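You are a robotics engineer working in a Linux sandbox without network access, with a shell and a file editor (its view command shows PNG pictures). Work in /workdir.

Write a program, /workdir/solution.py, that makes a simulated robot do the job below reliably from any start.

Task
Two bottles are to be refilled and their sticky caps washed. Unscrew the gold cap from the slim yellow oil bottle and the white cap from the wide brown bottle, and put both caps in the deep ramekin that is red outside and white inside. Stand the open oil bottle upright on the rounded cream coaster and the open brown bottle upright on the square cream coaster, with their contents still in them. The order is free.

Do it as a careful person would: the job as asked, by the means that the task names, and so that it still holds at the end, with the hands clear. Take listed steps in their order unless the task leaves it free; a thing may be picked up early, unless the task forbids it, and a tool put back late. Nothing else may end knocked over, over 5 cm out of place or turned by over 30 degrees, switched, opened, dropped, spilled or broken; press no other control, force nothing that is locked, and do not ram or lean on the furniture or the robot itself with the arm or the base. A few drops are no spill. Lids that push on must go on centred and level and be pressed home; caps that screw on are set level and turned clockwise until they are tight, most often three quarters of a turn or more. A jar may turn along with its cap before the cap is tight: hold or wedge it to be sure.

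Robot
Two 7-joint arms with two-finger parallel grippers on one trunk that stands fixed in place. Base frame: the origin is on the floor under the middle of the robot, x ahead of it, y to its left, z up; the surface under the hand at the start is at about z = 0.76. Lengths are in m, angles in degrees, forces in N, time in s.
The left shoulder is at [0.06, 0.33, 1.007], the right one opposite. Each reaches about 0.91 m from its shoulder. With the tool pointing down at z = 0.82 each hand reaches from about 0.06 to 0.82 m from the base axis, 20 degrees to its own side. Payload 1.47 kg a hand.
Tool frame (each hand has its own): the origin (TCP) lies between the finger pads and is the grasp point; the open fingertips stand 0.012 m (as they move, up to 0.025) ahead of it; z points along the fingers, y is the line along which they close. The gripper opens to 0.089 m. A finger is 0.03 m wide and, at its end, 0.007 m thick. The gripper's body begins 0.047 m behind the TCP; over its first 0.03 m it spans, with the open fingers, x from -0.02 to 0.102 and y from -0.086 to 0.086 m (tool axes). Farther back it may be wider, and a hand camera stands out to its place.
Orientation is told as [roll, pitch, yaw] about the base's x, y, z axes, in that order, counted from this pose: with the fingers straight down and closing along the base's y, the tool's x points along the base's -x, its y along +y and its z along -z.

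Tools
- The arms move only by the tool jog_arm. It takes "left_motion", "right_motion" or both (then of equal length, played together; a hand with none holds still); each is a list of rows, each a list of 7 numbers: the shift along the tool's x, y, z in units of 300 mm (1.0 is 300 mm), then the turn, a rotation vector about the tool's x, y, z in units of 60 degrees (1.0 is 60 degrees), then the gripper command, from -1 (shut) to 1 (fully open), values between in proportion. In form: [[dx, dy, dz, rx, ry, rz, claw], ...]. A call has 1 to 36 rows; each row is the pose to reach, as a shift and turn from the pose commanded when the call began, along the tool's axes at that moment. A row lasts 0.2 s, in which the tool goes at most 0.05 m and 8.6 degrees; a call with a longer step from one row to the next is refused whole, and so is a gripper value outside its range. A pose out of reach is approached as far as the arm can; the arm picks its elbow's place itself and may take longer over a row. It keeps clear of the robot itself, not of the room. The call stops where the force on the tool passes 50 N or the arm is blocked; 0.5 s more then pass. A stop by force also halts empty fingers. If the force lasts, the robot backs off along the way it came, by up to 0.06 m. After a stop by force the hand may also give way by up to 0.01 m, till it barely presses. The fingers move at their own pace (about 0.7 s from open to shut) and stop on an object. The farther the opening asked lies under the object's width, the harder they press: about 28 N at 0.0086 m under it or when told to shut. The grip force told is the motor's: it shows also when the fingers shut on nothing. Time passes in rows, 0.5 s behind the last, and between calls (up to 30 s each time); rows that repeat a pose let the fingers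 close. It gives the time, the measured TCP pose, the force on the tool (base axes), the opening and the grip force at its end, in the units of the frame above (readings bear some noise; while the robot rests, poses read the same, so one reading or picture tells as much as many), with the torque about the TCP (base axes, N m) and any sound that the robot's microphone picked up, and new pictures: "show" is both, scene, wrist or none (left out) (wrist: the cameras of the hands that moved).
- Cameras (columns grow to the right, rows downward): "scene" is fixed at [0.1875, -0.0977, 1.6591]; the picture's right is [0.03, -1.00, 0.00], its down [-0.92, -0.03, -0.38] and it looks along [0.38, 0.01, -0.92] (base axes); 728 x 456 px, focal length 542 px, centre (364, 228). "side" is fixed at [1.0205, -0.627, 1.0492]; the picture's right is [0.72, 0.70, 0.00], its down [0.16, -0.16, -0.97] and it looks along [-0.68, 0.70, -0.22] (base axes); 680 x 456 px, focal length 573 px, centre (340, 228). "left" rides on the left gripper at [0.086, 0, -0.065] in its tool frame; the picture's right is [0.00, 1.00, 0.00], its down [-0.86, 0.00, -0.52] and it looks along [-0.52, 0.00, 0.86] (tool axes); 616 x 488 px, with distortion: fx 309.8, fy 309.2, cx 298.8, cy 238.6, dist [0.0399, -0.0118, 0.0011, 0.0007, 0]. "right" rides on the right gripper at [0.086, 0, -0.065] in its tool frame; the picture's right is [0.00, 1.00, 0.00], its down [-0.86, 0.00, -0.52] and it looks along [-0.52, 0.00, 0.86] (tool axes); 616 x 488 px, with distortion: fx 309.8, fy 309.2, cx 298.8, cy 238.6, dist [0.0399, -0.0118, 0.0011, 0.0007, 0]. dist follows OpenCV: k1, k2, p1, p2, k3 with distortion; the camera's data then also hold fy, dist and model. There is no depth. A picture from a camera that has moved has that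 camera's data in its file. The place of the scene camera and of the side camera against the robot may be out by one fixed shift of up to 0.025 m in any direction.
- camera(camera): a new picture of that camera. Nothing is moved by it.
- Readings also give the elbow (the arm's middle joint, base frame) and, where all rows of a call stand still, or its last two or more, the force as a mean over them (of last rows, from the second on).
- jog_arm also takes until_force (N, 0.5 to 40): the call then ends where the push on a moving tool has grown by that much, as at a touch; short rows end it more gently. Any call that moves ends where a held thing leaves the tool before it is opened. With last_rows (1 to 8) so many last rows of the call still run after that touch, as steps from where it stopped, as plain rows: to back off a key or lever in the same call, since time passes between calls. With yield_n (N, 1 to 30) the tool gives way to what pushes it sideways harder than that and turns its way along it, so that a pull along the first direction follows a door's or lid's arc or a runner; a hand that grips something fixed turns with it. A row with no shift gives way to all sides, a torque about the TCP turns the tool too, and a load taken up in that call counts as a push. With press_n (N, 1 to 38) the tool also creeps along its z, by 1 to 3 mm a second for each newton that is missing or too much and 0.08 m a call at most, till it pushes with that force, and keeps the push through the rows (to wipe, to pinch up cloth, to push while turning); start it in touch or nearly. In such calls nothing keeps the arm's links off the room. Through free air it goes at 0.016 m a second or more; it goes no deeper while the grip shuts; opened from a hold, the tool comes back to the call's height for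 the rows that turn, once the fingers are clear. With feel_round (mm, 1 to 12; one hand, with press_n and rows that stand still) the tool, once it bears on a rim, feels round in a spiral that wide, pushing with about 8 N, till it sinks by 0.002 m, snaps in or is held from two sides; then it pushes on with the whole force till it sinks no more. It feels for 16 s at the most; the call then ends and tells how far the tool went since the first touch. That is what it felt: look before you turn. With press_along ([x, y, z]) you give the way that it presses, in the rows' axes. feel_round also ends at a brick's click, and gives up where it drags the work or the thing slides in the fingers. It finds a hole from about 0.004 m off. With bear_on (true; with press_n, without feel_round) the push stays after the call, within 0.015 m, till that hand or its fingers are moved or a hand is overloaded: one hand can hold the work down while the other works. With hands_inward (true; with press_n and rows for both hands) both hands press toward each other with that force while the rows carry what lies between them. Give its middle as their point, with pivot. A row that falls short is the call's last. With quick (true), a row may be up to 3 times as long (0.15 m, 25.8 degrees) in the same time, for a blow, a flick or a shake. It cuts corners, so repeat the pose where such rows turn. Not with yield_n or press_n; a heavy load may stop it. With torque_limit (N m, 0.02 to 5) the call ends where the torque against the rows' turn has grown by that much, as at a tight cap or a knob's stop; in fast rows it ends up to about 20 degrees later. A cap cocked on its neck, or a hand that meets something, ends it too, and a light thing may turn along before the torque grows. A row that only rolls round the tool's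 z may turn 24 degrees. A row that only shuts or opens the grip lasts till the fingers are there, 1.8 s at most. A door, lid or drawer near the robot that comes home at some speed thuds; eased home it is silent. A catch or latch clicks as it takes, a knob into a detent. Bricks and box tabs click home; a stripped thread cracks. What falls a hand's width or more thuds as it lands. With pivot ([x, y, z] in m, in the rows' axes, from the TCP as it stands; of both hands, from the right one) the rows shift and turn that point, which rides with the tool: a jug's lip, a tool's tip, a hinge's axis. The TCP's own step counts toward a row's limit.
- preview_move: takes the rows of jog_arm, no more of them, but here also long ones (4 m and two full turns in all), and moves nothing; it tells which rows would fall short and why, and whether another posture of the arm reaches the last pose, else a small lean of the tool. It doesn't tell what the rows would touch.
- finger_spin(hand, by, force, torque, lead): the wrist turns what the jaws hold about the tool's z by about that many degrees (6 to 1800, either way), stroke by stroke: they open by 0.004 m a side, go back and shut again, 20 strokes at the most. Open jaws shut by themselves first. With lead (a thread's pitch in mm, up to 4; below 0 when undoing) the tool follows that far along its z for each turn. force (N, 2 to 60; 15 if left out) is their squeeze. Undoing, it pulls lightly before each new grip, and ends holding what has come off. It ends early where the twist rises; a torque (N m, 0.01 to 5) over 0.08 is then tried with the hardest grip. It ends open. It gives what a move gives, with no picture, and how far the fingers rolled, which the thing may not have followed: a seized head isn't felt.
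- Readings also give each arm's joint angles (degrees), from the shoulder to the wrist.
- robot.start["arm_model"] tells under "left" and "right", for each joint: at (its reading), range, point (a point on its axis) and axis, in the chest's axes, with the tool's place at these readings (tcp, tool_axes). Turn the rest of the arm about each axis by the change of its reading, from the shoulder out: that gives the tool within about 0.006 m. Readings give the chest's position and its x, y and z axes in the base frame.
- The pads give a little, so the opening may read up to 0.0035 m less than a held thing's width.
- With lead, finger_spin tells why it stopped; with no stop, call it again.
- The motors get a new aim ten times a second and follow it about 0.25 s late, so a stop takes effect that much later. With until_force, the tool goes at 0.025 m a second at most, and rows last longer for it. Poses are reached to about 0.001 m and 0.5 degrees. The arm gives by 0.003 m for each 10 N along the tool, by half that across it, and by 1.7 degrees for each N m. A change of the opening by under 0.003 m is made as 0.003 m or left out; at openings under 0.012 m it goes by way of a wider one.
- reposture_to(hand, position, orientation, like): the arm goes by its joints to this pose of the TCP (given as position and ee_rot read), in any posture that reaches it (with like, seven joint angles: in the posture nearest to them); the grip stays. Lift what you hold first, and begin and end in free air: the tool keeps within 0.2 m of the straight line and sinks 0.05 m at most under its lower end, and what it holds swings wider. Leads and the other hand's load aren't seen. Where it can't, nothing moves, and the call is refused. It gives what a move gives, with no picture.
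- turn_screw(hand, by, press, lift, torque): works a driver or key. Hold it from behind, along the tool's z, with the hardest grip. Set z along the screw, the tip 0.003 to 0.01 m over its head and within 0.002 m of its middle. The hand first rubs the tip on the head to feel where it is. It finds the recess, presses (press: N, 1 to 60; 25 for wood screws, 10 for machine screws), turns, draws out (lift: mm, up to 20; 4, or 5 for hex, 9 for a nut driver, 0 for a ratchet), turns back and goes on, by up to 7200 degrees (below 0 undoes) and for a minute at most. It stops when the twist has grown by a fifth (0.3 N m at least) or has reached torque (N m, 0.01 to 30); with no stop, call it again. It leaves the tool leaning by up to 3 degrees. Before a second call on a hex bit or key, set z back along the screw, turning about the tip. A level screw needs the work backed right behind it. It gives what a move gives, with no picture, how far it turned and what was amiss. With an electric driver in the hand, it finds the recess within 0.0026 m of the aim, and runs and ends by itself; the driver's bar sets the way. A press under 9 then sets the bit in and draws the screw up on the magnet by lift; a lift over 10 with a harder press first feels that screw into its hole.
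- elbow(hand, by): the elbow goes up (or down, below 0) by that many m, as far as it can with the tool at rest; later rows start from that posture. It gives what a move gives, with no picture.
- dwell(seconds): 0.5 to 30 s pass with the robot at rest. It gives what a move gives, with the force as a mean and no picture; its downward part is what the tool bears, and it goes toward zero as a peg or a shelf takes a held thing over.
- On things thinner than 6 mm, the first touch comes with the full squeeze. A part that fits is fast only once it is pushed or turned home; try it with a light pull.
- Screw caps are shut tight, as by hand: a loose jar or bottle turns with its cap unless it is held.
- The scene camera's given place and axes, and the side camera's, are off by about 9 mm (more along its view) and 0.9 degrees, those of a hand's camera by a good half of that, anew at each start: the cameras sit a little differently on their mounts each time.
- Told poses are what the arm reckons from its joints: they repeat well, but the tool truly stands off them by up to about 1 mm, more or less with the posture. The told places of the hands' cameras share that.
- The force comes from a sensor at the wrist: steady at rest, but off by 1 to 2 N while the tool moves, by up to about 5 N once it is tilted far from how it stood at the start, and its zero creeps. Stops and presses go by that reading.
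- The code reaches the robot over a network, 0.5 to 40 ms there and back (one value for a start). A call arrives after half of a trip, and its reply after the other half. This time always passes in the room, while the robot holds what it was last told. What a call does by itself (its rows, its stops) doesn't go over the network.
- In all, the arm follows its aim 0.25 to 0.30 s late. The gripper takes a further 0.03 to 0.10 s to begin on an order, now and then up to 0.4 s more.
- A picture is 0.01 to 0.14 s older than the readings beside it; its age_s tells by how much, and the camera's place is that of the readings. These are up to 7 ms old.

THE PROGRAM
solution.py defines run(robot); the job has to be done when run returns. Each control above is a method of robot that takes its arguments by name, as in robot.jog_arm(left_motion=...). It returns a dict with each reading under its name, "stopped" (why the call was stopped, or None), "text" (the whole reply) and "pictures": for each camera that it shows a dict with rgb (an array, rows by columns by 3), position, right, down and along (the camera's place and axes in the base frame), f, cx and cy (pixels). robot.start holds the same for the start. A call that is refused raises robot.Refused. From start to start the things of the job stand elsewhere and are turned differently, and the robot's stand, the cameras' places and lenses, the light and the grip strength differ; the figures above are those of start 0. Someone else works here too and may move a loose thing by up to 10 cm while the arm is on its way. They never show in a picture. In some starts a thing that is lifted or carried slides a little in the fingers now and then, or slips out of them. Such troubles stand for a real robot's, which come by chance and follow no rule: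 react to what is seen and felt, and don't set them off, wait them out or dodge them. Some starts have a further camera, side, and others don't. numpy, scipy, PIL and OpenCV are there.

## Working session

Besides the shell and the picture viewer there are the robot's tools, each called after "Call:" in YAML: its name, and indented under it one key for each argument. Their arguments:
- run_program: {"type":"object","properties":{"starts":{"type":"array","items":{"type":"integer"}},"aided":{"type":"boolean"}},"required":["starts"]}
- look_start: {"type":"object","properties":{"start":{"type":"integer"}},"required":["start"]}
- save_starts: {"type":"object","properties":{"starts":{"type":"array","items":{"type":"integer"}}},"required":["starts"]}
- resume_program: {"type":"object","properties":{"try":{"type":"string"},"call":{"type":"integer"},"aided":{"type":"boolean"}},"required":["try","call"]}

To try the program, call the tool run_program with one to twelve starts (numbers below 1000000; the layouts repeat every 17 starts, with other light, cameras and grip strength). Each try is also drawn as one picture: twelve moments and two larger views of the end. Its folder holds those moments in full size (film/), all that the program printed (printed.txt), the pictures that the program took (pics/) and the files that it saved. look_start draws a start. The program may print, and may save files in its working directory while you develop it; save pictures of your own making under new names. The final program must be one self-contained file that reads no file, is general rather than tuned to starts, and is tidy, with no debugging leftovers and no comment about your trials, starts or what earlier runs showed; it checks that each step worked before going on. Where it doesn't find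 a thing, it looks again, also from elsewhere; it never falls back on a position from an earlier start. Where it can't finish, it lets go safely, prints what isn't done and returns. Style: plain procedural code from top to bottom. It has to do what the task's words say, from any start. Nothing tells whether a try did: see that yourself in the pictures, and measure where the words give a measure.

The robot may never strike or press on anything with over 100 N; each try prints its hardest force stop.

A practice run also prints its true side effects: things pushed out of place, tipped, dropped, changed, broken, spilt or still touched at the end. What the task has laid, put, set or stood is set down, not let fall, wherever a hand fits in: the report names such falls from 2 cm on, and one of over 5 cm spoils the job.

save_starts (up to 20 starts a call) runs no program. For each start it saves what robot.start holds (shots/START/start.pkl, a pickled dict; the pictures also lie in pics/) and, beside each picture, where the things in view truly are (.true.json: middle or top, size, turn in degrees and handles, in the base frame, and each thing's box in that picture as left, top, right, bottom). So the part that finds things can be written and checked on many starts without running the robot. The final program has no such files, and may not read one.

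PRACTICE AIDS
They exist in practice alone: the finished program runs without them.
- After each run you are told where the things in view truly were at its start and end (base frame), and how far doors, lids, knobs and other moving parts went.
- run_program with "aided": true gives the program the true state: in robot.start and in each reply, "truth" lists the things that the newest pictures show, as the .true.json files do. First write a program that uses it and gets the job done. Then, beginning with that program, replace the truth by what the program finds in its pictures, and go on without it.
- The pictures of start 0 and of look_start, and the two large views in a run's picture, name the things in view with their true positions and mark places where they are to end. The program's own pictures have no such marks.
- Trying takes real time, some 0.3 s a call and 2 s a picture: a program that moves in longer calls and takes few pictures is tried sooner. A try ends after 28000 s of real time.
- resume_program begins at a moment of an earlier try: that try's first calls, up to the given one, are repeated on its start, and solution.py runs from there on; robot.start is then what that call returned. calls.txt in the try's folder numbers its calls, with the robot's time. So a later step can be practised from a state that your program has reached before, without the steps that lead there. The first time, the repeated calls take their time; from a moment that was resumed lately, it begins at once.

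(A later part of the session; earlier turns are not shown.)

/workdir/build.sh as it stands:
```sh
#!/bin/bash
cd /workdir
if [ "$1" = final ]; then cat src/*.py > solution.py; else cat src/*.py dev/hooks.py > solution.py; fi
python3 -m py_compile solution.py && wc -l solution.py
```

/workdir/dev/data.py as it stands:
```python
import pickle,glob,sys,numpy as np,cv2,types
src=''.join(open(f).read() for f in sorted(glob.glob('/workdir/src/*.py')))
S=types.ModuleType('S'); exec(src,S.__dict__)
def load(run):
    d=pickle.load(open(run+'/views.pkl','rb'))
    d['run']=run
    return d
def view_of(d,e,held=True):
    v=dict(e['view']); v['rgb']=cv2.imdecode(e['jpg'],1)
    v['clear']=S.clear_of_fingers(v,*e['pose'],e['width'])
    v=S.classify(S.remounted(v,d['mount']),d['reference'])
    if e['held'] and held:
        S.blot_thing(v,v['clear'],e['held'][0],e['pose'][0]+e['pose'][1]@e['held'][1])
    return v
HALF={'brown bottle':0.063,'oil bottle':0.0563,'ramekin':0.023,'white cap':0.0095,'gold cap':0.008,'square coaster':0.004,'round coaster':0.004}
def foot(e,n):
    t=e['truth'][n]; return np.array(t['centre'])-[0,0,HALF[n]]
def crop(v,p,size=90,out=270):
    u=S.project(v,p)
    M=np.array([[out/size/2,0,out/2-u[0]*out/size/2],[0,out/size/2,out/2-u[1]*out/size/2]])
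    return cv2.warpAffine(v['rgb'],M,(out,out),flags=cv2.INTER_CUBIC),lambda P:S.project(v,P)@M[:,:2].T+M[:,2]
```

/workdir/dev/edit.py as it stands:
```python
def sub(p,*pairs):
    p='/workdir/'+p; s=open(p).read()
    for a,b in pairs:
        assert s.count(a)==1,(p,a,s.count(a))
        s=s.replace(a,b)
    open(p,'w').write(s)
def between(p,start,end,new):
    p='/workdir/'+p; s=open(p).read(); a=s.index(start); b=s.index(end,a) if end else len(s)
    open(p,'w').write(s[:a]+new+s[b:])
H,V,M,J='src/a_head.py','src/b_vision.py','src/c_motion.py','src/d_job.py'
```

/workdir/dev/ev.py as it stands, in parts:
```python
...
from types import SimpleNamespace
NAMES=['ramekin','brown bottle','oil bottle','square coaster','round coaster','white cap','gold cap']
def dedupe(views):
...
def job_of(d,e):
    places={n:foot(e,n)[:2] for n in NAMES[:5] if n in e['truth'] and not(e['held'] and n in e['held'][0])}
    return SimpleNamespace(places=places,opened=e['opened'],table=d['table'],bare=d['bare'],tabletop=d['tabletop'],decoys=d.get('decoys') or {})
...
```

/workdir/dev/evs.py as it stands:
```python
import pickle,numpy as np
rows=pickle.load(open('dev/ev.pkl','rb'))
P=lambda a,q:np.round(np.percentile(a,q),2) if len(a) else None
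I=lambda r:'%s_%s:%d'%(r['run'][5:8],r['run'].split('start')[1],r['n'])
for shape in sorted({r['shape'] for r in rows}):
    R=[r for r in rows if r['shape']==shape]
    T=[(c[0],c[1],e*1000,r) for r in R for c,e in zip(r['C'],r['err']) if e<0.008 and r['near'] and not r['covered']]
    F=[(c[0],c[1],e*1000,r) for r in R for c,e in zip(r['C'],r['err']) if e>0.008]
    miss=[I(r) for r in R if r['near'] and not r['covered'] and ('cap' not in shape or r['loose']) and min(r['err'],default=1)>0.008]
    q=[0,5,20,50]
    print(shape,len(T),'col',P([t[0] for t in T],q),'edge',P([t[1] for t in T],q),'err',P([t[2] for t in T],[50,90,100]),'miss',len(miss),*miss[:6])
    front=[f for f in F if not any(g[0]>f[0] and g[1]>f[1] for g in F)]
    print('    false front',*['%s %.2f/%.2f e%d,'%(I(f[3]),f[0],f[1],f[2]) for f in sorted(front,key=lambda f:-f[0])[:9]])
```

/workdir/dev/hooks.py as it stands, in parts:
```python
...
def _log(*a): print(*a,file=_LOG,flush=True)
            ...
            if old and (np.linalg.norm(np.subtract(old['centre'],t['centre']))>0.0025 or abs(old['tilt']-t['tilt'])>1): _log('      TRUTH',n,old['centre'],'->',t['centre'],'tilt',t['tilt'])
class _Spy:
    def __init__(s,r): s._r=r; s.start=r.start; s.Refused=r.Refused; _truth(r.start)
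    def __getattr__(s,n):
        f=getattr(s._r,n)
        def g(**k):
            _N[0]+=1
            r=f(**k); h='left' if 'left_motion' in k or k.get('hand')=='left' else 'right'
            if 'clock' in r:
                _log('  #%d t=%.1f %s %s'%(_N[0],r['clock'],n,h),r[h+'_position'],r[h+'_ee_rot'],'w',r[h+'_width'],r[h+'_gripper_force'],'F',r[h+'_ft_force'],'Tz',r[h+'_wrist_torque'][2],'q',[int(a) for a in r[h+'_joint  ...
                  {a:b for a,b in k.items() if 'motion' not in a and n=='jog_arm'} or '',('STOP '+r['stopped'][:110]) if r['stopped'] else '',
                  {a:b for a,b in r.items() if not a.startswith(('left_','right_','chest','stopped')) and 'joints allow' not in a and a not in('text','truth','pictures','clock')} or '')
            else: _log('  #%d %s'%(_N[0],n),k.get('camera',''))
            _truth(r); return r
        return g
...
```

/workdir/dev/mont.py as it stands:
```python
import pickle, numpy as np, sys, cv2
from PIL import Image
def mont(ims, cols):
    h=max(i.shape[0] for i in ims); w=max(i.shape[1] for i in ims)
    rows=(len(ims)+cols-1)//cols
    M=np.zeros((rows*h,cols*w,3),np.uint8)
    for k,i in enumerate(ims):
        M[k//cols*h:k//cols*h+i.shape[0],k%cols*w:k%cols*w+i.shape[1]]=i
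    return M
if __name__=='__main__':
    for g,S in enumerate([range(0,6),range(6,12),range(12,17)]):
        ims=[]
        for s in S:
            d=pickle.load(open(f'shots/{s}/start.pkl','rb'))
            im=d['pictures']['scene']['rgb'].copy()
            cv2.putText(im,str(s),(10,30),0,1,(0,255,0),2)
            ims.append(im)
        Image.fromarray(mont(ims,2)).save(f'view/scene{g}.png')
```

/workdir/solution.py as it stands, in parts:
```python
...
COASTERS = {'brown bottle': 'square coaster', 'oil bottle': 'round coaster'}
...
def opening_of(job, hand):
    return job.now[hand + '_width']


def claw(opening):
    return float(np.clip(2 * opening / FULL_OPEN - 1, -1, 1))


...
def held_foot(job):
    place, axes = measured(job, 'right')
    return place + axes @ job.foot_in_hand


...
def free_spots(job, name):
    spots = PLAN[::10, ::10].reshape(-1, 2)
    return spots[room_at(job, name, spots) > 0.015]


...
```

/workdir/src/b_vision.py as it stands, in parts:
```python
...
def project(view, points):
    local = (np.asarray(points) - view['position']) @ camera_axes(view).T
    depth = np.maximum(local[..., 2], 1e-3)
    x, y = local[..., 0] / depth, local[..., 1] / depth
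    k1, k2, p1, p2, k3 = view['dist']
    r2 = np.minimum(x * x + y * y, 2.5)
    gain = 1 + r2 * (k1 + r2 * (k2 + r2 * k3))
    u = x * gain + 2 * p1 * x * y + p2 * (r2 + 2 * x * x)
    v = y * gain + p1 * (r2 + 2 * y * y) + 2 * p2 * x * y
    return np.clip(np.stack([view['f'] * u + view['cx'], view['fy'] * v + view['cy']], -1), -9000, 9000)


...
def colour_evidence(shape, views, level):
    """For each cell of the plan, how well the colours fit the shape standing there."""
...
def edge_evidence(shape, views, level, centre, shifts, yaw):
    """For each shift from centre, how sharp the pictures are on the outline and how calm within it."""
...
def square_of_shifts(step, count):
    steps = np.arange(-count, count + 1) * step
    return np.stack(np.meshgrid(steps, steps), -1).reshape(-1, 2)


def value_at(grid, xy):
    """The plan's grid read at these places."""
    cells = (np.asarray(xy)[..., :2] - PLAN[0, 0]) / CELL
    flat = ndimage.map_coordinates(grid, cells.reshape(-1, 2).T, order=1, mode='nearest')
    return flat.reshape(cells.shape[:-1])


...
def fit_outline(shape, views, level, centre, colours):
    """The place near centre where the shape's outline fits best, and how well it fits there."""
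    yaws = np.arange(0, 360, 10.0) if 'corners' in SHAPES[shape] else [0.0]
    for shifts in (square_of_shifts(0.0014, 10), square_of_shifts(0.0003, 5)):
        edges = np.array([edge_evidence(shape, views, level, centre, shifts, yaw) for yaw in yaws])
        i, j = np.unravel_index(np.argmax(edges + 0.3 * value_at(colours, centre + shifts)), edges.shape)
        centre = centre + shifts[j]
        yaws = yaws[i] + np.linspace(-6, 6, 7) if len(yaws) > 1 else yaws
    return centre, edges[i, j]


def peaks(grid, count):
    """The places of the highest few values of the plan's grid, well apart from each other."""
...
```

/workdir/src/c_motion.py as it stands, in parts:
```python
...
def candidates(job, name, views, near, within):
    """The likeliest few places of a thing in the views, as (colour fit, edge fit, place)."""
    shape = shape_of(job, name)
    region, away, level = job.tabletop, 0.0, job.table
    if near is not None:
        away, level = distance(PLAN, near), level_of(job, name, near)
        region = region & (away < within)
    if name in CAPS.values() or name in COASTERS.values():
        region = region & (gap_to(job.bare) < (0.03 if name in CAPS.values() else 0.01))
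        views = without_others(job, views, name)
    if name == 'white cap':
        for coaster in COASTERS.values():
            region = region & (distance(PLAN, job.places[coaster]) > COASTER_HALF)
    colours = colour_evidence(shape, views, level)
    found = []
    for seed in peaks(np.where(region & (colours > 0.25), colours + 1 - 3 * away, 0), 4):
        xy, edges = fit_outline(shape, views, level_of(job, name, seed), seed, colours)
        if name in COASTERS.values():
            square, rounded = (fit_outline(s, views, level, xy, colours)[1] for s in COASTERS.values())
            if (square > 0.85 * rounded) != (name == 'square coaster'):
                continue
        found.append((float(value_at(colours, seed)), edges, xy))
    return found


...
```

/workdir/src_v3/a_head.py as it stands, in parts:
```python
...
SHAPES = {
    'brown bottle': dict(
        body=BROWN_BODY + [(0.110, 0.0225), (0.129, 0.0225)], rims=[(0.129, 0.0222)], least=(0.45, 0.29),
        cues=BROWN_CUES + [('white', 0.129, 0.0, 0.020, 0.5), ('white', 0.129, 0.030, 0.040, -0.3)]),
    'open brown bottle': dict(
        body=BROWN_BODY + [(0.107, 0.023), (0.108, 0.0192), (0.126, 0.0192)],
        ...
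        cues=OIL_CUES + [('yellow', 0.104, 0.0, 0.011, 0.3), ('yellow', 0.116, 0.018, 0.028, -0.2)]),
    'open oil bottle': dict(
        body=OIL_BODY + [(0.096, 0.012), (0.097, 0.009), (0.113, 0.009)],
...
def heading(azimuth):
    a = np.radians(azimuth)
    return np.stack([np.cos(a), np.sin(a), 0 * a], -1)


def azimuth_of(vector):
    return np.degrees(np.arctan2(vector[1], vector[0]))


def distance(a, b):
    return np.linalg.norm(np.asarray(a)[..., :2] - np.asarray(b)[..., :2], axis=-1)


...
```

View /workdir/view/a.png

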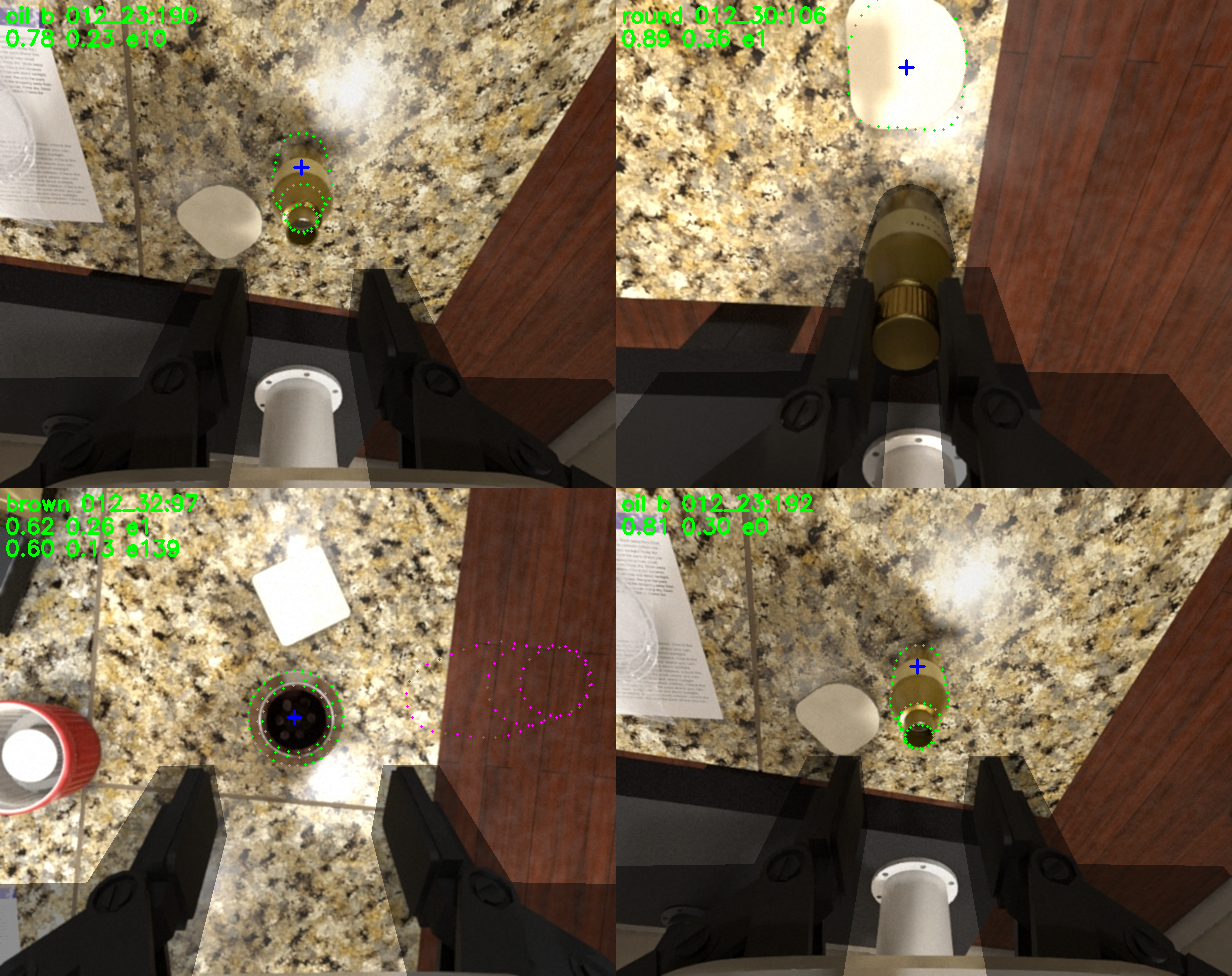

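```bash
cd /workdir && cat > dev/t2.py <<'E'
import sys; sys.path.insert(0,'dev')
from data import *
from ev import job_of
d=load('runs/012_start23')
for n in(190,192):
    e=[e for e in d['views'] if e['n']==n][0]
    v=view_of(d,e); job=job_of(d,e); f=foot(e,'oil bottle')
    col=S.colour_evidence('open oil bottle',[v],d['table'])
    seed=S.peaks(np.where(S.distance(S.PLAN,f)<.05,col,0),1)[0]; print('seed',(seed-f[:2])*1000)
    dirn=S.heading(S.azimuth_of(v['position']-f))[:2]
    for s in range(-4,13,1):
        sh=S.square_of_shifts(.0003,1)+dirn*s/1000
        print(s,'%.2f/%.2f'%(S.edge_evidence('open oil bottle',[v],d['table'],f[:2],sh,0).max(),S.value_at(col,f[:2]+dirn*s/1000)),end='  ')
    print()
E
python3 dev/t2.py
```

```text
seed [5. 1.]
-4 0.14/0.62  -3 0.15/0.63  -2 0.19/0.64  -1 0.27/0.65  0 0.30/0.67  1 0.28/0.69  2 0.24/0.71  3 0.20/0.74  4 0.15/0.76  5 0.15/0.78  6 0.18/0.77  7 0.19/0.77  8 0.18/0.75  9 0.23/0.74  10 0.23/0.73  11 0.16/0.71  12 0.17/0.69  
seed [5. 1.]
-4 0.12/0.69  -3 0.13/0.70  -2 0.22/0.71  -1 0.30/0.73  0 0.31/0.74  1 0.28/0.75  2 0.24/0.77  3 0.20/0.78  4 0.17/0.79  5 0.14/0.80  6 0.16/0.79  7 0.18/0.77  8 0.17/0.75  9 0.18/0.73  10 0.21/0.71  11 0.18/0.68  12 0.16/0.66  
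```

```bash
cd /workdir && grep -h -B6 "MOVED [^wg]" runs/0*/log.txt | grep -v cand | sed -e 's/ q \[[^]]*\]//' | cut -c1-150 | head -40; grep -c "MOVED [^wg]" runs/0*/log.txt | grep -v ":0"; for r in runs/01[012]*; do echo -n "$(basename $r): "; grep "  route" $r/log.txt | sed -e 's/.*\], \(0[.0-9]*\)).*/\1/' | sort | uniq -c | awk '{printf "%s x%s  ",$2,$1}'; echo; done
```

```text
  #353 t=581.2 jog_arm right [0.4793, -0.1366, 0.95] [-0.2, 0.1, -95.3] w 0.052 0.1 F [0.5, 0.3, -0.1] Tz 0.0   
  #354 t=582.5 jog_arm right [0.4789, -0.1369, 0.8549] [-0.2, 0.1, -95.5] w 0.052 0.1 F [0.8, 0.2, 0.0] Tz -0.01   
  #355 camera right
    find gold cap 1 True [0.4794, -0.137] err [0.4 1. ]
  #356 t=586.0 jog_arm right [0.4796, -0.136, 0.7901] [-0.2, 0.1, -95.5] w 0.052 0.1 F [0.8, 0.3, 0.0] Tz 0.0 {'until_force': 4}  
      MOVED round coaster [0.416, -0.185, 0.764] -> [0.406, -0.213, 0.764] tilt 0
runs/010_start11/log.txt:1
010_start10: 0.008 x11  
010_start11: 0.008 x9  0.046 x1  
010_start4: 0.008 x8  0.09 x1  
010_start5: 0.008 x11  
010_start6: 0.008 x11  0.046 x1  
010_start7: 0.008 x9  
010_start8: 0.008 x12  
010_start9: 0.008 x13  0.046 x1  
011_start10: 0.008 x8  0.019 x1  0.046 x2  
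011_start12: 0.008 x7  
011_start13: 0.008 x6  
011_start14: 0.008 x5  0.09 x1  
011_start15: 0.008 x35  0.046 x1  
011_start16: 0.008 x6  0.046 x3  
012_start21: 0.008 x7  0.09 x1  
012_start22: 0.008 x7  
012_start23: 0.008 x7  0.046 x1  
012_start27: 0.008 x6  
012_start30: 0.008 x12  
012_start31: 0.008 x6  0.09 x1  
012_start32: 0.008 x7  0.046 x1  
012_start33: 0.008 x8  
```

```bash
cd /workdir && python3 - <<'E'
import sys; sys.path.insert(0,'dev')
from edit import *
sub(V,("""    yaws = np.arange(0, 360, 10.0) if 'corners' in SHAPES[shape] else [0.0]
    for shifts in (square_of_shifts(0.0014, 10), square_of_shifts(0.0003, 5)):
""","""    yaws, count = (np.arange(0, 360, 10.0), 10) if 'corners' in SHAPES[shape] else ([0.0], 18)
    for shifts in (square_of_shifts(0.014 / count, count), square_of_shifts(0.0003, 5)):
"""))
sub(M,("""        found.append((float(value_at(colours, seed)), edges, xy))
""","""        unmoved = near is not None and distance(xy, near) < 0.004
        found.append((float(value_at(colours, seed)), edges + 0.05 * unmoved, xy))
"""))
E
python3 dev/show.py oil 012_23:190 round 012_30:106 brown 012_32:97 oil 012_23:192; python3 - <<'E'
import sys; sys.path.insert(0,'/workdir/dev')
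from data import *
from ev import job_of
import time
d=load('/workdir/runs/012_start23'); e=[e for e in d['views'] if e['n']==190][0]
v=view_of(d,e); job=job_of(d,e); f=foot(e,'oil bottle'); t=time.time()
print(S.candidates(job,'oil bottle',[v],f[:2]+.005,.14),f,time.time()-t)
E
(time python3 dev/ev.py 011,012 bottle,ramekin) 2>&1 | grep real; python3 dev/evs.py
```

```text
[(0.7843858599662781, np.float64(0.2992687225341797), array([ 0.39903333, -0.26077778]))] [ 0.399  -0.261   0.7597] 0.4127829074859619
real	4m29.322s
brown bottle 68 col [0.53 0.63 0.73 0.83] edge [0.36 0.41 0.44 0.48] err [0.84 1.46 1.97] miss 0
    false front 011_15:16 0.86/0.15 e414, 012_22:16 0.85/0.16 e377, 012_30:16 0.79/0.19 e445, 011_12:16 0.79/0.21 e420, 011_15:16 0.75/0.23 e435, 012_32:16 0.75/0.23 e432, 012_32:10 0.61/0.24 e97, 011_15:10 0.58/0.25 e96, 011_14:16 0.55/0.26 e21,
oil bottle 81 col [0.58 0.71 0.87 0.91] edge [0.24 0.29 0.31 0.35] err [1.13 2.25 3.24] miss 2 012_21:83 012_22:10
    false front 012_32:16 0.87/0.24 e8, 012_22:10 0.72/0.25 e22, 012_27:40 0.61/0.27 e131, 011_15:16 0.47/0.28 e70, 011_13:40 0.38/0.35 e15,
open brown bottle 62 col [0.38 0.6  0.68 0.84] edge [0.28 0.31 0.35 0.38] err [1.02 1.85 4.31] miss 0
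    false front 012_32:212 1.07/0.13 e503, 011_15:235 1.05/0.21 e467, 011_13:220 0.94/0.22 e123, 011_10:231 0.78/0.25 e213,
open oil bottle 66 col [0.54 0.6  0.71 0.79] edge [0.25 0.27 0.3  0.32] err [1.   1.78 6.94] miss 3 011_16:226 012_32:224 012_33:218
    false front 012_33:218 0.81/0.26 e10, 011_13:206 0.47/0.26 e30, 012_23:211 0.41/0.27 e232, 011_13:194 0.39/0.29 e237, 012_33:214 0.38/0.30 e176,
ramekin 143 col [0.77 0.88 1.03 1.07] edge [0.26 0.28 0.32 0.36] err [1.04 2.18 4.2 ] miss 0
    false front 011_16:18 0.56/0.22 e91, 011_16:20 0.54/0.25 e93, 012_33:18 0.52/0.26 e92, 011_14:187 0.35/0.26 e173, 011_16:10 0.30/0.26 e111, 011_16:218 0.30/0.28 e296,
```

```bash
cd /workdir && python3 dev/show.py oil 012_27:40 011_13:40w 011_15:16w 012_22:10 012_21:83 012_33:218w 011_13:206w 012_23:211w 011_13:194w 011_16:226 012_32:224 2>&1 | tail -3
```

```text
(no output)
```

View /workdir/view/a.png

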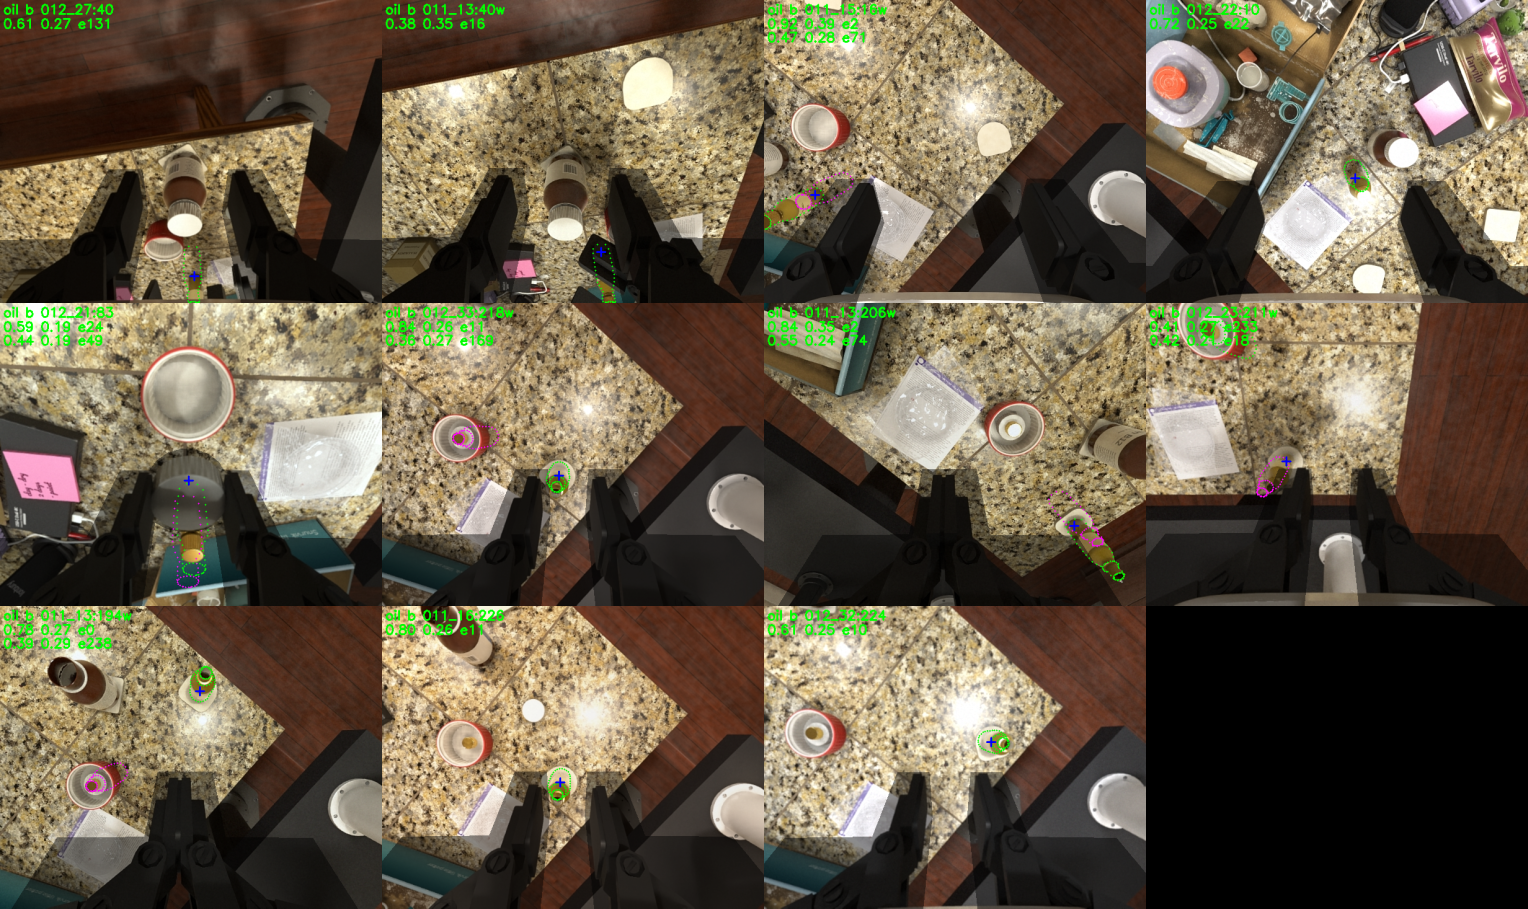

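```bash
cd /workdir && python3 - <<'E'
s=open('dev/hooks.py').read()
s=s.replace("""            _N[0]+=1
            r=f(**k);""","""            _inject(s._r,n,k)
            _N[0]+=1
            r=f(**k);""")
s=s.replace("class _Spy:","""_MODE='MODE'; _RNG=[None]; _DONE=set()
def _inject(robot,n,k):
    job=_J[0]
    if _RNG[0] is None: _RNG[0]=np.random.default_rng(int(robot.start['pictures']['right']['rgb'].sum()))
    rng=_RNG[0]
    if job is None or n!='jog_arm' or 'round coaster' not in job.places or not hasattr(job,'tabletop') or job.bare is job.tabletop: return
    if 'drop' in _MODE and job.held and job.held not in _DONE:
        cap='cap' in job.held
        if rng.random()<(0.16 if cap else 0.05):
            _DONE.add(job.held); _log('INJECT drop',job.held,np.round(held_foot(job),3))
            _N[0]+=1; robot.jog_arm(right_motion=[[0,0,0,0,0,0,claw(opening_of(job,'right')+0.004)]]*3+[[0,0,0,0,0,0,-1]]*4)
    if 'move' in _MODE and rng.random()<0.035 and 'right_motion' in k:
        name=['ramekin',*COASTERS,*COASTERS.values()][rng.integers(5)]
        if name in _DONE or name not in job.places or name==job.held or (job.left_at and name in COASTERS): return
        xy=job.places[name]
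        if distance(job.aim['right'][0],xy)<0.08 or any(o!=name and distance(p,xy)<0.03 for o,p in job.places.items()): return
        spots=free_spots(job,name); spots=spots[(distance(spots,xy)>0.025)&(distance(spots,xy)<0.1)]
        if len(spots):
            _DONE.add(name); job.places[name]=spots[rng.integers(len(spots))].copy(); _log('INJECT move',name,np.round(xy,3),np.round(job.places[name],3))
class _Spy:""")
open('dev/hooks.py','w').write(s)
open('build.sh','w').write('''#!/bin/bash
cd /workdir
if [ "$1" = final ]; then cat src/*.py > solution.py; else cat src/*.py dev/hooks.py | sed "s/_MODE='MODE'/_MODE='$1'/" > solution.py; fi
python3 -m py_compile solution.py && wc -l solution.py
''')
E
./build.sh drop
```

```text
1340 solution.py
```

Call:
run_program:
  starts: [34,35,36,37,41,42]
  aided: true

```text
start 34: the program ran to its end; ended at 571 s after 305 calls; force stops 0; side effects: none; picture: runs/013_start34/film.png
truly, at the start (base frame, m): oil bottle middle [0.621, 0.071, 0.816], turned -26.0 degrees; lid middle [0.621, 0.071, 0.868], turned -26.0 degrees; ramekin middle [0.494, -0.141, 0.783], turned -24.0 degrees; vitamin bottle middle [0.722, 0.059, 0.823], turned -96.0 degrees; lid middle [0.722, 0.059, 0.88], turned -96.0 degrees; round clay coaster middle [0.69, -0.223, 0.764], turned -30.0 degrees; square clay coaster middle [0.473, -0.269, 0.764], turned 164.0 degrees; clear plastic film middle [0.438, 0.051, 0.773], its own corners [[0.354, 0.121, 0.76], [0.341, 0.001, 0.76], [0.522, -0.019, 0.76], [0.536, 0.098, 0.76]], 99% lying open; used paper towel middle [0.394, 0.247, 0.765], its own corners [[0.346, 0.277, 0.763], [0.392, 0.19, 0.765], [0.442, 0.216, 0.763], [0.397, 0.304, 0.764]], 100% lying open;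 used paper towel middle [0.384, 0.271, 0.77], its own corners [[0.34, 0.333, 0.769], [0.402, 0.195, 0.768], [0.429, 0.209, 0.771], [0.367, 0.347, 0.771]], 90% lying open; clear parts tray middle [0.436, 0.045, 0.769], turned -90.0 degrees; instruction leaflet middle [0.427, 0.039, 0.76], its own corners [[0.338, 0.097, 0.76], [0.358, -0.041, 0.76], [0.516, -0.018, 0.76], [0.496, 0.12, 0.76]], 100% lying open; wheel speed dial middle [0.462, 0.331, 0.799], turned to 0.0 degrees (shut 0.0, open 180.0); wheel head middle [0.458, 0.396, 0.841], turned -90.0 degrees; vase shaping guide middle [0.416, 0.317, 0.767], turned -90.0 degrees; cardboard box middle [0.476, 0.336, 0.801], turned -71.0 degrees
truly, at the end (base frame, m): oil bottle middle [0.69, -0.222, 0.824], turned -52.0 degrees; lid middle [0.52, -0.135, 0.798], turned -92.0 degrees; ramekin middle [0.493, -0.141, 0.783], turned -24.0 degrees; vitamin bottle middle [0.475, -0.271, 0.831], turned -118.0 degrees; lid middle [0.494, -0.138, 0.777], turned -133.0 degrees; round clay coaster middle [0.69, -0.223, 0.764], turned -30.0 degrees; square clay coaster middle [0.473, -0.269, 0.764], turned 164.0 degrees; wheel head middle [0.458, 0.396, 0.841], turned -90.0 degrees; vitamin tablet middle [0.46, -0.275, 0.774], turned -112.0 degrees; splash pan middle [0.458, 0.396, 0.827], turned -79.0 degrees; vitamin tablet middle [0.476, -0.271, 0.774], turned -112.0 degrees; vitamin tablet middle [0.475, -0.285, 0.774], turned -112.0 degrees; vitamin tablet middle [0.49, -0.279, 0.774], turned -112.0 degrees; mini pottery wheel middle [0.458, 0.396, 0.796], turned -79.0 degrees; wheel speed dial middle [0.462, 0.331, 0.799], turned to 0.0 degrees (shut 0.0, open 180.0); smeared foil scrap middle [0.341, 0.379, 0.764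], its own corners [[0.319, 0.407, 0.763], [0.325, 0.347, 0.763], [0.363, 0.351, 0.763], [0.357, 0.411, 0.763]], 100% lying open
truly, parts that move: wheel speed dial turns from 0 (shut) to 180 (open) degrees: 0 at the start, 0 to 0 on the way, 0 at the end; power station handle turns from 0 (shut) to 90 (open) degrees: 80 at the start, 80 to 80 on the way, 80 at the end; tea light carton lid turns from 0 (shut) to 170 (open) degrees: -0 at the start, -0 to -0 on the way, -0 at the end
Trouble: the gold cap cannot be found on the table
Trouble: the right hand did not get to [0.37 0.15 0.85]: stopped in row 3 (right hand): the force on the tool changed by as much as was asked; the commanded pose now lies on the row's line, as far along as the tool got

start 35: the program ran to its end; ended at 461 s after 257 calls; force stops 0; side effects: none; picture: runs/013_start35/film.png
truly, at the start (base frame, m): oil bottle middle [0.579, 0.08, 0.816], turned -102.0 degrees; lid middle [0.579, 0.08, 0.868], turned -102.0 degrees; ramekin middle [0.55, -0.055, 0.783], turned -70.0 degrees; vitamin bottle middle [0.672, 0.059, 0.823], turned -96.0 degrees; lid middle [0.672, 0.059, 0.88], turned -96.0 degrees; round clay coaster middle [0.405, -0.075, 0.764], turned -80.0 degrees; square clay coaster middle [0.742, -0.216, 0.764], turned 54.0 degrees; clear plastic film middle [0.388, 0.051, 0.773], its own corners [[0.304, 0.121, 0.76], [0.291, 0.001, 0.76], [0.472, -0.019, 0.76], [0.486, 0.098, 0.76]], 99% lying open; clear parts tray middle [0.386, 0.045, 0.769], turned -90.0 degrees; instruction leaflet middle [0.377, 0.039, 0.76], its own corners [[0.288, 0.097, 0.76], [0.308, -0.041, 0.76], [0.466, -0.018, 0.76], [0.446, 0.12, 0.76]], 100% lying open;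 used paper towel middle [0.344, 0.247, 0.765], its own corners [[0.296, 0.277, 0.763], [0.342, 0.19, 0.765], [0.392, 0.216, 0.763], [0.347, 0.304, 0.764]], 100% lying open; used paper towel middle [0.334, 0.271, 0.77], its own corners [[0.29, 0.333, 0.769], [0.352, 0.195, 0.768], [0.379, 0.209, 0.771], [0.317, 0.347, 0.771]], 90% lying open; wheel speed dial middle [0.412, 0.331, 0.799], turned to 0.0 degrees (shut 0.0, open 180.0); wheel head middle [0.408, 0.396, 0.841], turned -90.0 degrees; clay mould tube middle [0.521, 0.245, 0.784], turned -90.0 degrees; cardboard box middle [0.426, 0.336, 0.801], turned -71.0 degrees
truly, at the end (base frame, m): oil bottle middle [0.406, -0.073, 0.824], turned -98.0 degrees; lid middle [0.548, -0.055, 0.795], turned -130.0 degrees; ramekin middle [0.55, -0.055, 0.783], turned -71.0 degrees; vitamin bottle middle [0.742, -0.214, 0.831], turned -121.0 degrees; lid middle [0.549, -0.055, 0.777], turned 151.0 degrees; round clay coaster middle [0.405, -0.075, 0.764], turned -80.0 degrees; square clay coaster middle [0.742, -0.216, 0.764], turned 54.0 degrees; wheel head middle [0.408, 0.396, 0.841], turned -90.0 degrees; splash pan middle [0.408, 0.396, 0.827], turned -79.0 degrees; mini pottery wheel middle [0.408, 0.396, 0.796], turned -79.0 degrees; wheel speed dial middle [0.412, 0.331, 0.799], turned to 0.0 degrees (shut 0.0, open 180.0); clay lump middle [0.571, 0.423, 0.86]; cardboard box middle [0.426, 0.336, 0.801], turned -71.0 degrees; clay comb middle [0.34, 0.394, 0.764], turned -90.0 degrees; smeared foil scrap middle [0.291, 0.379, 0.764], its own corners [[0.269, 0.407, 0.763], [0.275, 0.347, 0.763], [0.313, 0.351, 0.763], [0.307, 0.411, 0.763]], 100% lying open; bowl shaping guide middle [0.381, 0.331, 0.767],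 turned -90.0 degrees
truly, parts that move: wheel speed dial turns from 0 (shut) to 180 (open) degrees: 0 at the start, 0 to 0 on the way, 0 at the end; tea light carton lid turns from 0 (shut) to 170 (open) degrees: -0 at the start, -0 to -0 on the way, -0 at the end

start 36: the program ran to its end; ended at 3427 s after 2351 calls; force stops 0; side effects: vitamins/cap on the floor; vitamins/cap was dropped, not set down; picture: runs/013_start36/film.png
truly, at the start (base frame, m): oil bottle middle [0.566, 0.084, 0.816], turned -26.0 degrees; lid middle [0.566, 0.084, 0.868], turned -26.0 degrees; ramekin middle [0.329, -0.117, 0.783], turned 74.0 degrees; vitamin bottle middle [0.689, -0.153, 0.823], turned -168.0 degrees; lid middle [0.689, -0.153, 0.88], turned -168.0 degrees; round clay coaster middle [0.443, -0.339, 0.764], turned -137.0 degrees; square clay coaster middle [0.728, -0.272, 0.764], turned -5.0 degrees; torn foil strip middle [0.594, 0.312, 0.832], turned -90.0 degrees; clear plastic film middle [0.388, 0.051, 0.773], its own corners [[0.304, 0.121, 0.76], [0.291, 0.001, 0.76], [0.472, -0.019, 0.76], [0.486, 0.098, 0.76]], 99% lying open; clay mould tube middle [0.521, 0.245, 0.784], turned -90.0 degrees; clear parts tray middle [0.386, 0.045, 0.769], turned -90.0 degrees; clay press cap middle [0.596, 0.333, 0.848], turned -71.0 degrees; instruction leaflet middle [0.377, 0.039, 0.76], its own corners [[0.288, 0.097, 0.76], [0.308, -0.041, 0.76], [0.466, -0.018, 0.76], [0.446, 0.12, 0.76]], 100% lying open; clay press middle [0.538, 0.271, 0.788], turned -71.0 degrees; crumpled foil wrapper middle [0.67, 0.355, 0.865], its own corners [[0.614, 0.41, 0.855], [0.653, 0.286, 0.851], [0.718, 0.297, 0.861], [0.691, 0.426, 0.869]],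 83% lying open; sticky note pad middle [0.751, 0.06, 0.784], turned -95.0 degrees
truly, at the end (base frame, m): oil bottle middle [0.441, -0.342, 0.824], turned -69.0 degrees; lid middle [0.441, -0.342, 0.879], turned -98.0 degrees; ramekin middle [0.329, -0.117, 0.783], turned 74.0 degrees; vitamin bottle middle [0.64, -0.32, 0.823], turned 176.0 degrees; lid middle [0.706, -0.43, 0.009], turned 62.0 degrees; round clay coaster middle [0.443, -0.339, 0.764], turned -137.0 degrees; square clay coaster middle [0.728, -0.272, 0.764], turned -5.0 degrees; wheel head middle [0.408, 0.396, 0.841], turned -90.0 degrees; splash pan middle [0.408, 0.396, 0.827], turned -79.0 degrees; mini pottery wheel middle [0.408, 0.396, 0.796], turned -79.0 degrees; power station handle middle [0.493, 0.67, 0.964], turned to 80.0 degrees (shut 0.0, open 90.0); wheel speed dial middle [0.412, 0.331, 0.799], turned to 0.0 degrees (shut 0.0, open 180.0); orange paint pot middle [0.439, 0.685, 0.917], turned -90.0 degrees; small paintbrush middle [0.463, 0.671, 0.91], turned 3.0 degrees; clay lump middle [0.571, 0.423, 0.86]; cardboard box middle [0.426, 0.336, 0.801], turned -71.0 degrees
truly, parts that move: power station handle turns from 0 (shut) to 90 (open) degrees: 80 at the start, 80 to 80 on the way, 80 at the end; wheel speed dial turns from 0 (shut) to 180 (open) degrees: 0 at the start, 0 to 0 on the way, 0 at the end; blue paint pot lid turns from 0 (shut) to 150 (open) degrees: -0 at the start, -0 to -0 on the way, -0 at the end; tea light carton lid turns from 0 (shut) to 170 (open) degrees: -0 at the start, -0 to -0 on the way, -0 at the end
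Trouble: the white cap does not get into the ramekin
Trouble: the right hand did not get to [ 0.41 -0.37  0.85]: stopped in row 2 (right hand): the force on the tool changed by as much as was asked; the commanded pose now lies on the row's line, as far along as the tool got
Trouble: the white cap does not get into the ramekin
Trouble: the right hand did not get to [ 0.43 -0.31  0.86]: stopped in row 2 (right hand): the force on the tool changed by as much as was asked; the commanded pose now lies on the row's line, as far along as the tool got
Trouble: the white cap does not get into the ramekin
Trouble: the right hand did not get to [0.29 0.18 0.85]: stopped in row 3 (right hand): the force on the tool changed by as much as was asked; the commanded pose now lies on the row's line, as far along as the tool got
Not done: the white cap is not in the ramekin
Not done: the brown bottle is not on the square coaster
Not done: the gold cap is not in the ramekin

start 37: the program ran to its end; ended at 1450 s after 931 calls; force stops 0; side effects: none; picture: runs/013_start37/film.png
truly, at the start (base frame, m): oil bottle middle [0.64, 0.12, 0.816], turned -90.0 degrees; lid middle [0.64, 0.12, 0.868], turned -90.0 degrees; ramekin middle [0.65, 0.007, 0.783], turned -14.0 degrees; vitamin bottle middle [0.772, 0.059, 0.823], turned -96.0 degrees; lid middle [0.772, 0.059, 0.88], turned -96.0 degrees; round clay coaster middle [0.767, -0.168, 0.764], turned 88.0 degrees; square clay coaster middle [0.724, -0.274, 0.764], turned -42.0 degrees; used paper towel middle [0.444, 0.247, 0.765], its own corners [[0.396, 0.277, 0.763], [0.442, 0.19, 0.765], [0.492, 0.216, 0.763], [0.447, 0.304, 0.764]], 100% lying open; used paper towel middle [0.434, 0.271, 0.77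], its own corners [[0.39, 0.333, 0.769], [0.452, 0.195, 0.768], [0.479, 0.209, 0.771], [0.417, 0.347, 0.771]], 90% lying open; wheel head middle [0.508, 0.396, 0.841], turned -90.0 degrees; wheel speed dial middle [0.512, 0.331, 0.799], turned to 0.0 degrees (shut 0.0, open 180.0); clear plastic film middle [0.488, 0.051, 0.773], its own corners [[0.404, 0.121, 0.76], [0.391, 0.001, 0.76], [0.572, -0.019, 0.76], [0.586, 0.098, 0.76]], 99% lying open; instruction leaflet middle [0.477, 0.039, 0.76], its own corners [[0.388, 0.097, 0.76], [0.408, -0.041, 0.76], [0.566, -0.018, 0.76], [0.546, 0.12, 0.76]], 100% lying open; clear parts tray middle [0.486, 0.045, 0.769], turned -90.0 degrees; splash pan middle [0.508, 0.396, 0.827], turned -79.0 degrees; cardboard box middle [0.526, 0.336, 0.801], turned -71.0 degrees
truly, at the end (base frame, m): oil bottle middle [0.769, -0.168, 0.824], turned -116.0 degrees; lid middle [0.652, 0.006, 0.776], turned -144.0 degrees; ramekin middle [0.65, 0.007, 0.783], turned -14.0 degrees; vitamin bottle middle [0.663, -0.199, 0.823], turned -113.0 degrees; lid middle [0.663, -0.199, 0.883], turned -152.0 degrees; round clay coaster middle [0.767, -0.168, 0.764], turned 88.0 degrees; square clay coaster middle [0.724, -0.274, 0.764], turned -42.0 degrees; wheel head middle [0.506, 0.395, 0.841], turned -90.0 degrees; splash pan middle [0.506, 0.395, 0.827], turned -79.0 degrees; smeared foil scrap middle [0.389, 0.379, 0.764], its own corners [[0.367, 0.407, 0.763], [0.373, 0.347, 0.763], [0.411, 0.35, 0.763], [0.405, 0.41, 0.763]], 100% lying open; mini pottery wheel middle [0.506, 0.395, 0.796], turned -79.0 degrees; clay comb middle [0.438, 0.393, 0.764], turned -90.0 degrees; wheel speed dial middle [0.51, 0.331, 0.799], turned to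 -0.0 degrees (shut 0.0, open 180.0); bowl shaping guide middle [0.479, 0.331, 0.767], turned -90.0 degrees; vase shaping guide middle [0.464, 0.316, 0.767], turned -90.0 degrees; orange paint pot middle [0.539, 0.685, 0.917], turned -90.0 degrees
truly, parts that move: wheel speed dial turns from 0 (shut) to 180 (open) degrees: 0 at the start, 0 to 0 on the way, -0 at the end; tea light carton lid turns from 0 (shut) to 170 (open) degrees: -0 at the start, -0 to -0 on the way, -0 at the end
Trouble: the white cap does not get into the ramekin
Trouble: the white cap does not get into the ramekin
Trouble: the brown bottle cannot be found on the table
Not done: the brown bottle cannot be found on the table

start 41: the program ran to its end; ended at 648 s after 350 calls; force stops 0; side effects: vitamins/cap on the floor; picture: runs/013_start41/film.png
truly, at the start (base frame, m): oil bottle middle [0.663, 0.096, 0.816], turned -174.0 degrees; lid middle [0.663, 0.096, 0.868], turned -174.0 degrees; ramekin middle [0.779, -0.107, 0.783], turned 43.0 degrees; vitamin bottle middle [0.636, 0.003, 0.823], turned -57.0 degrees; lid middle [0.636, 0.003, 0.88], turned -57.0 degrees; round clay coaster middle [0.457, -0.352, 0.764], turned -174.0 degrees; square clay coaster middle [0.737, -0.298, 0.764], turned 180.0 degrees; used paper towel middle [0.434, 0.271, 0.77], its own corners [[0.39, 0.333, 0.769], [0.452, 0.195, 0.768], [0.479, 0.209, 0.771], [0.417, 0.347, 0.771]], 90% lying open; used paper towel middle [0.444, 0.247, 0.765], its own corners [[0.396, 0.277, 0.763], [0.442, 0.19, 0.765], [0.492, 0.216, 0.763], [0.447, 0.304, 0.764]], 100% lying open; wheel head middle [0.508, 0.396, 0.841], turned -90.0 degrees; wheel speed dial middle [0.512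, 0.331, 0.799], turned to 0.0 degrees (shut 0.0, open 180.0); vase shaping guide middle [0.466, 0.317, 0.767], turned -90.0 degrees; splash pan middle [0.508, 0.396, 0.827], turned -79.0 degrees; cardboard box middle [0.526, 0.336, 0.801], turned -71.0 degrees; bowl shaping guide middle [0.481, 0.331, 0.767], turned -90.0 degrees; clear plastic film middle [0.488, 0.051, 0.773], its own corners [[0.404, 0.121, 0.76], [0.391, 0.001, 0.76], [0.572, -0.019, 0.76], [0.586, 0.098, 0.76]], 99% lying open
truly, at the end (base frame, m): oil bottle middle [0.456, -0.351, 0.824], turned 151.0 degrees; lid middle [0.784, -0.103, 0.776], turned -73.0 degrees; ramekin middle [0.779, -0.107, 0.783], turned 43.0 degrees; vitamin bottle middle [0.642, -0.281, 0.823], turned -83.0 degrees; lid middle [0.44, -1.549, 0.022], turned -92.0 degrees; round clay coaster middle [0.457, -0.352, 0.764], turned -174.0 degrees; square clay coaster middle [0.737, -0.298, 0.764], turned 180.0 degrees; wheel head middle [0.508, 0.396, 0.841], turned -90.0 degrees; splash pan middle [0.508, 0.396, 0.827], turned -79.0 degrees; smeared foil scrap middle [0.391, 0.379, 0.764], its own corners [[0.369, 0.407, 0.763], [0.375, 0.347, 0.763], [0.413, 0.351, 0.763], [0.407, 0.411, 0.763]], 100% lying open; mini pottery wheel middle [0.508, 0.396, 0.796], turned -79.0 degrees; clay comb middle [0.44, 0.394, 0.764], turned -90.0 degrees; wheel speed dial middle [0.512, 0.331, 0.799], turned to 0.0 degrees (shut 0.0, open 180.0); bowl shaping guide middle [0.481, 0.331, 0.767], turned -90.0 degrees; vase shaping guide middle [0.466, 0.317, 0.767], turned -90.0 degrees; cardboard box middle [0.526, 0.336, 0.801], turned -71.0 degrees
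truly, parts that move: wheel speed dial turns from 0 (shut) to 180 (open) degrees: 0 at the start, 0 to 0 on the way, 0 at the end; tea light carton lid turns from 0 (shut) to 170 (open) degrees: -0 at the start, -0 to -0 on the way, -0 at the end
Trouble: the white cap cannot be found on the table
Trouble: the white cap cannot be found on the table
Trouble: the white cap cannot be found on the table
Not done: the white cap is not in the ramekin
Not done: the brown bottle is not on the square coaster

start 42: the program ran to its end; ended at 2616 s after 1751 calls; force stops 0; side effects: vitamins tipped; tablet was pushed out of place; tablet was pushed out of place; tablet was pushed out of place; tablet was pushed out of place; tablet was pushed out of place; picture: runs/013_start42/film.png
truly, at the start (base frame, m): oil bottle middle [0.544, 0.096, 0.816], turned -1.0 degrees; lid middle [0.544, 0.096, 0.868], turned -1.0 degrees; ramekin middle [0.444, -0.118, 0.783], turned -116.0 degrees; vitamin bottle middle [0.672, 0.059, 0.823], turned -96.0 degrees; lid middle [0.672, 0.059, 0.88], turned -96.0 degrees; round clay coaster middle [0.319, -0.272, 0.764], turned 76.0 degrees; square clay coaster middle [0.769, -0.3, 0.764], turned 41.0 degrees; clear plastic film middle [0.388, 0.051, 0.773], its own corners [[0.304, 0.121, 0.76], [0.291, 0.001, 0.76], [0.472, -0.019, 0.76], [0.486, 0.098, 0.76]], 99% lying open; clear parts tray middle [0.386, 0.045, 0.769], turned -90.0 degrees; instruction leaflet middle [0.377, 0.039, 0.76], its own corners [[0.288, 0.097, 0.76], [0.308, -0.041, 0.76], [0.466, -0.018, 0.76], [0.446, 0.12, 0.76]], 100% lying open; used paper towel middle [0.344, 0.247, 0.765], its own corners [[0.296, 0.278, 0.763],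 [0.341, 0.19, 0.765], [0.392, 0.216, 0.763], [0.347, 0.304, 0.764]], 100% lying open; used paper towel middle [0.334, 0.271, 0.77], its own corners [[0.289, 0.333, 0.769], [0.352, 0.195, 0.768], [0.379, 0.209, 0.771], [0.316, 0.347, 0.771]], 90% lying open; wheel speed dial middle [0.412, 0.331, 0.799], turned to 0.0 degrees (shut 0.0, open 180.0); clay mould tube middle [0.521, 0.245, 0.784], turned -90.0 degrees; wheel head middle [0.408, 0.396, 0.841], turned -90.0 degrees; cardboard box middle [0.426, 0.336, 0.801], turned -71.0 degrees
truly, at the end (base frame, m): oil bottle middle [0.32, -0.272, 0.824], turned -34.0 degrees; lid middle [0.439, -0.119, 0.776], turned 29.0 degrees; ramekin middle [0.444, -0.118, 0.783], turned -116.0 degrees; vitamin bottle middle [0.669, -0.076, 0.792], turned -179.0 degrees; lid middle [0.671, -0.133, 0.792], turned -179.0 degrees; round clay coaster middle [0.319, -0.272, 0.764], turned 76.0 degrees; square clay coaster middle [0.769, -0.3, 0.764], turned 41.0 degrees; wheel head middle [0.408, 0.396, 0.841], turned -90.0 degrees; splash pan middle [0.408, 0.396, 0.827], turned -79.0 degrees; mini pottery wheel middle [0.408, 0.396, 0.796], turned -79.0 degrees; power station handle middle [0.492, 0.67, 0.964], turned to 80.0 degrees (shut 0.0, open 90.0); wheel speed dial middle [0.412, 0.331, 0.799], turned to 0.0 degrees (shut 0.0, open 180.0); orange paint pot middle [0.439, 0.685, 0.917], turned -90.0 degrees; small paintbrush middle [0.463, 0.671, 0.91], turned 3.0 degrees; clay lump middle [0.571, 0.424, 0.86]; cardboard box middle [0.426, 0.336, 0.801], turned -71.0 degrees
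truly, parts that move: wheel speed dial turns from 0 (shut) to 180 (open) degrees: 0 at the start, 0 to 0 on the way, 0 at the end; power station handle turns from 0 (shut) to 90 (open) degrees: 80 at the start, 80 to 80 on the way, 80 at the end; tea light carton lid turns from 0 (shut) to 170 (open) degrees: -0 at the start, -0 to -0 on the way, -0 at the end
Trouble: the white cap does not come off
Trouble: the white cap does not come off
Trouble: the brown bottle cannot be found on the table
Not done: the brown bottle is still shut
```

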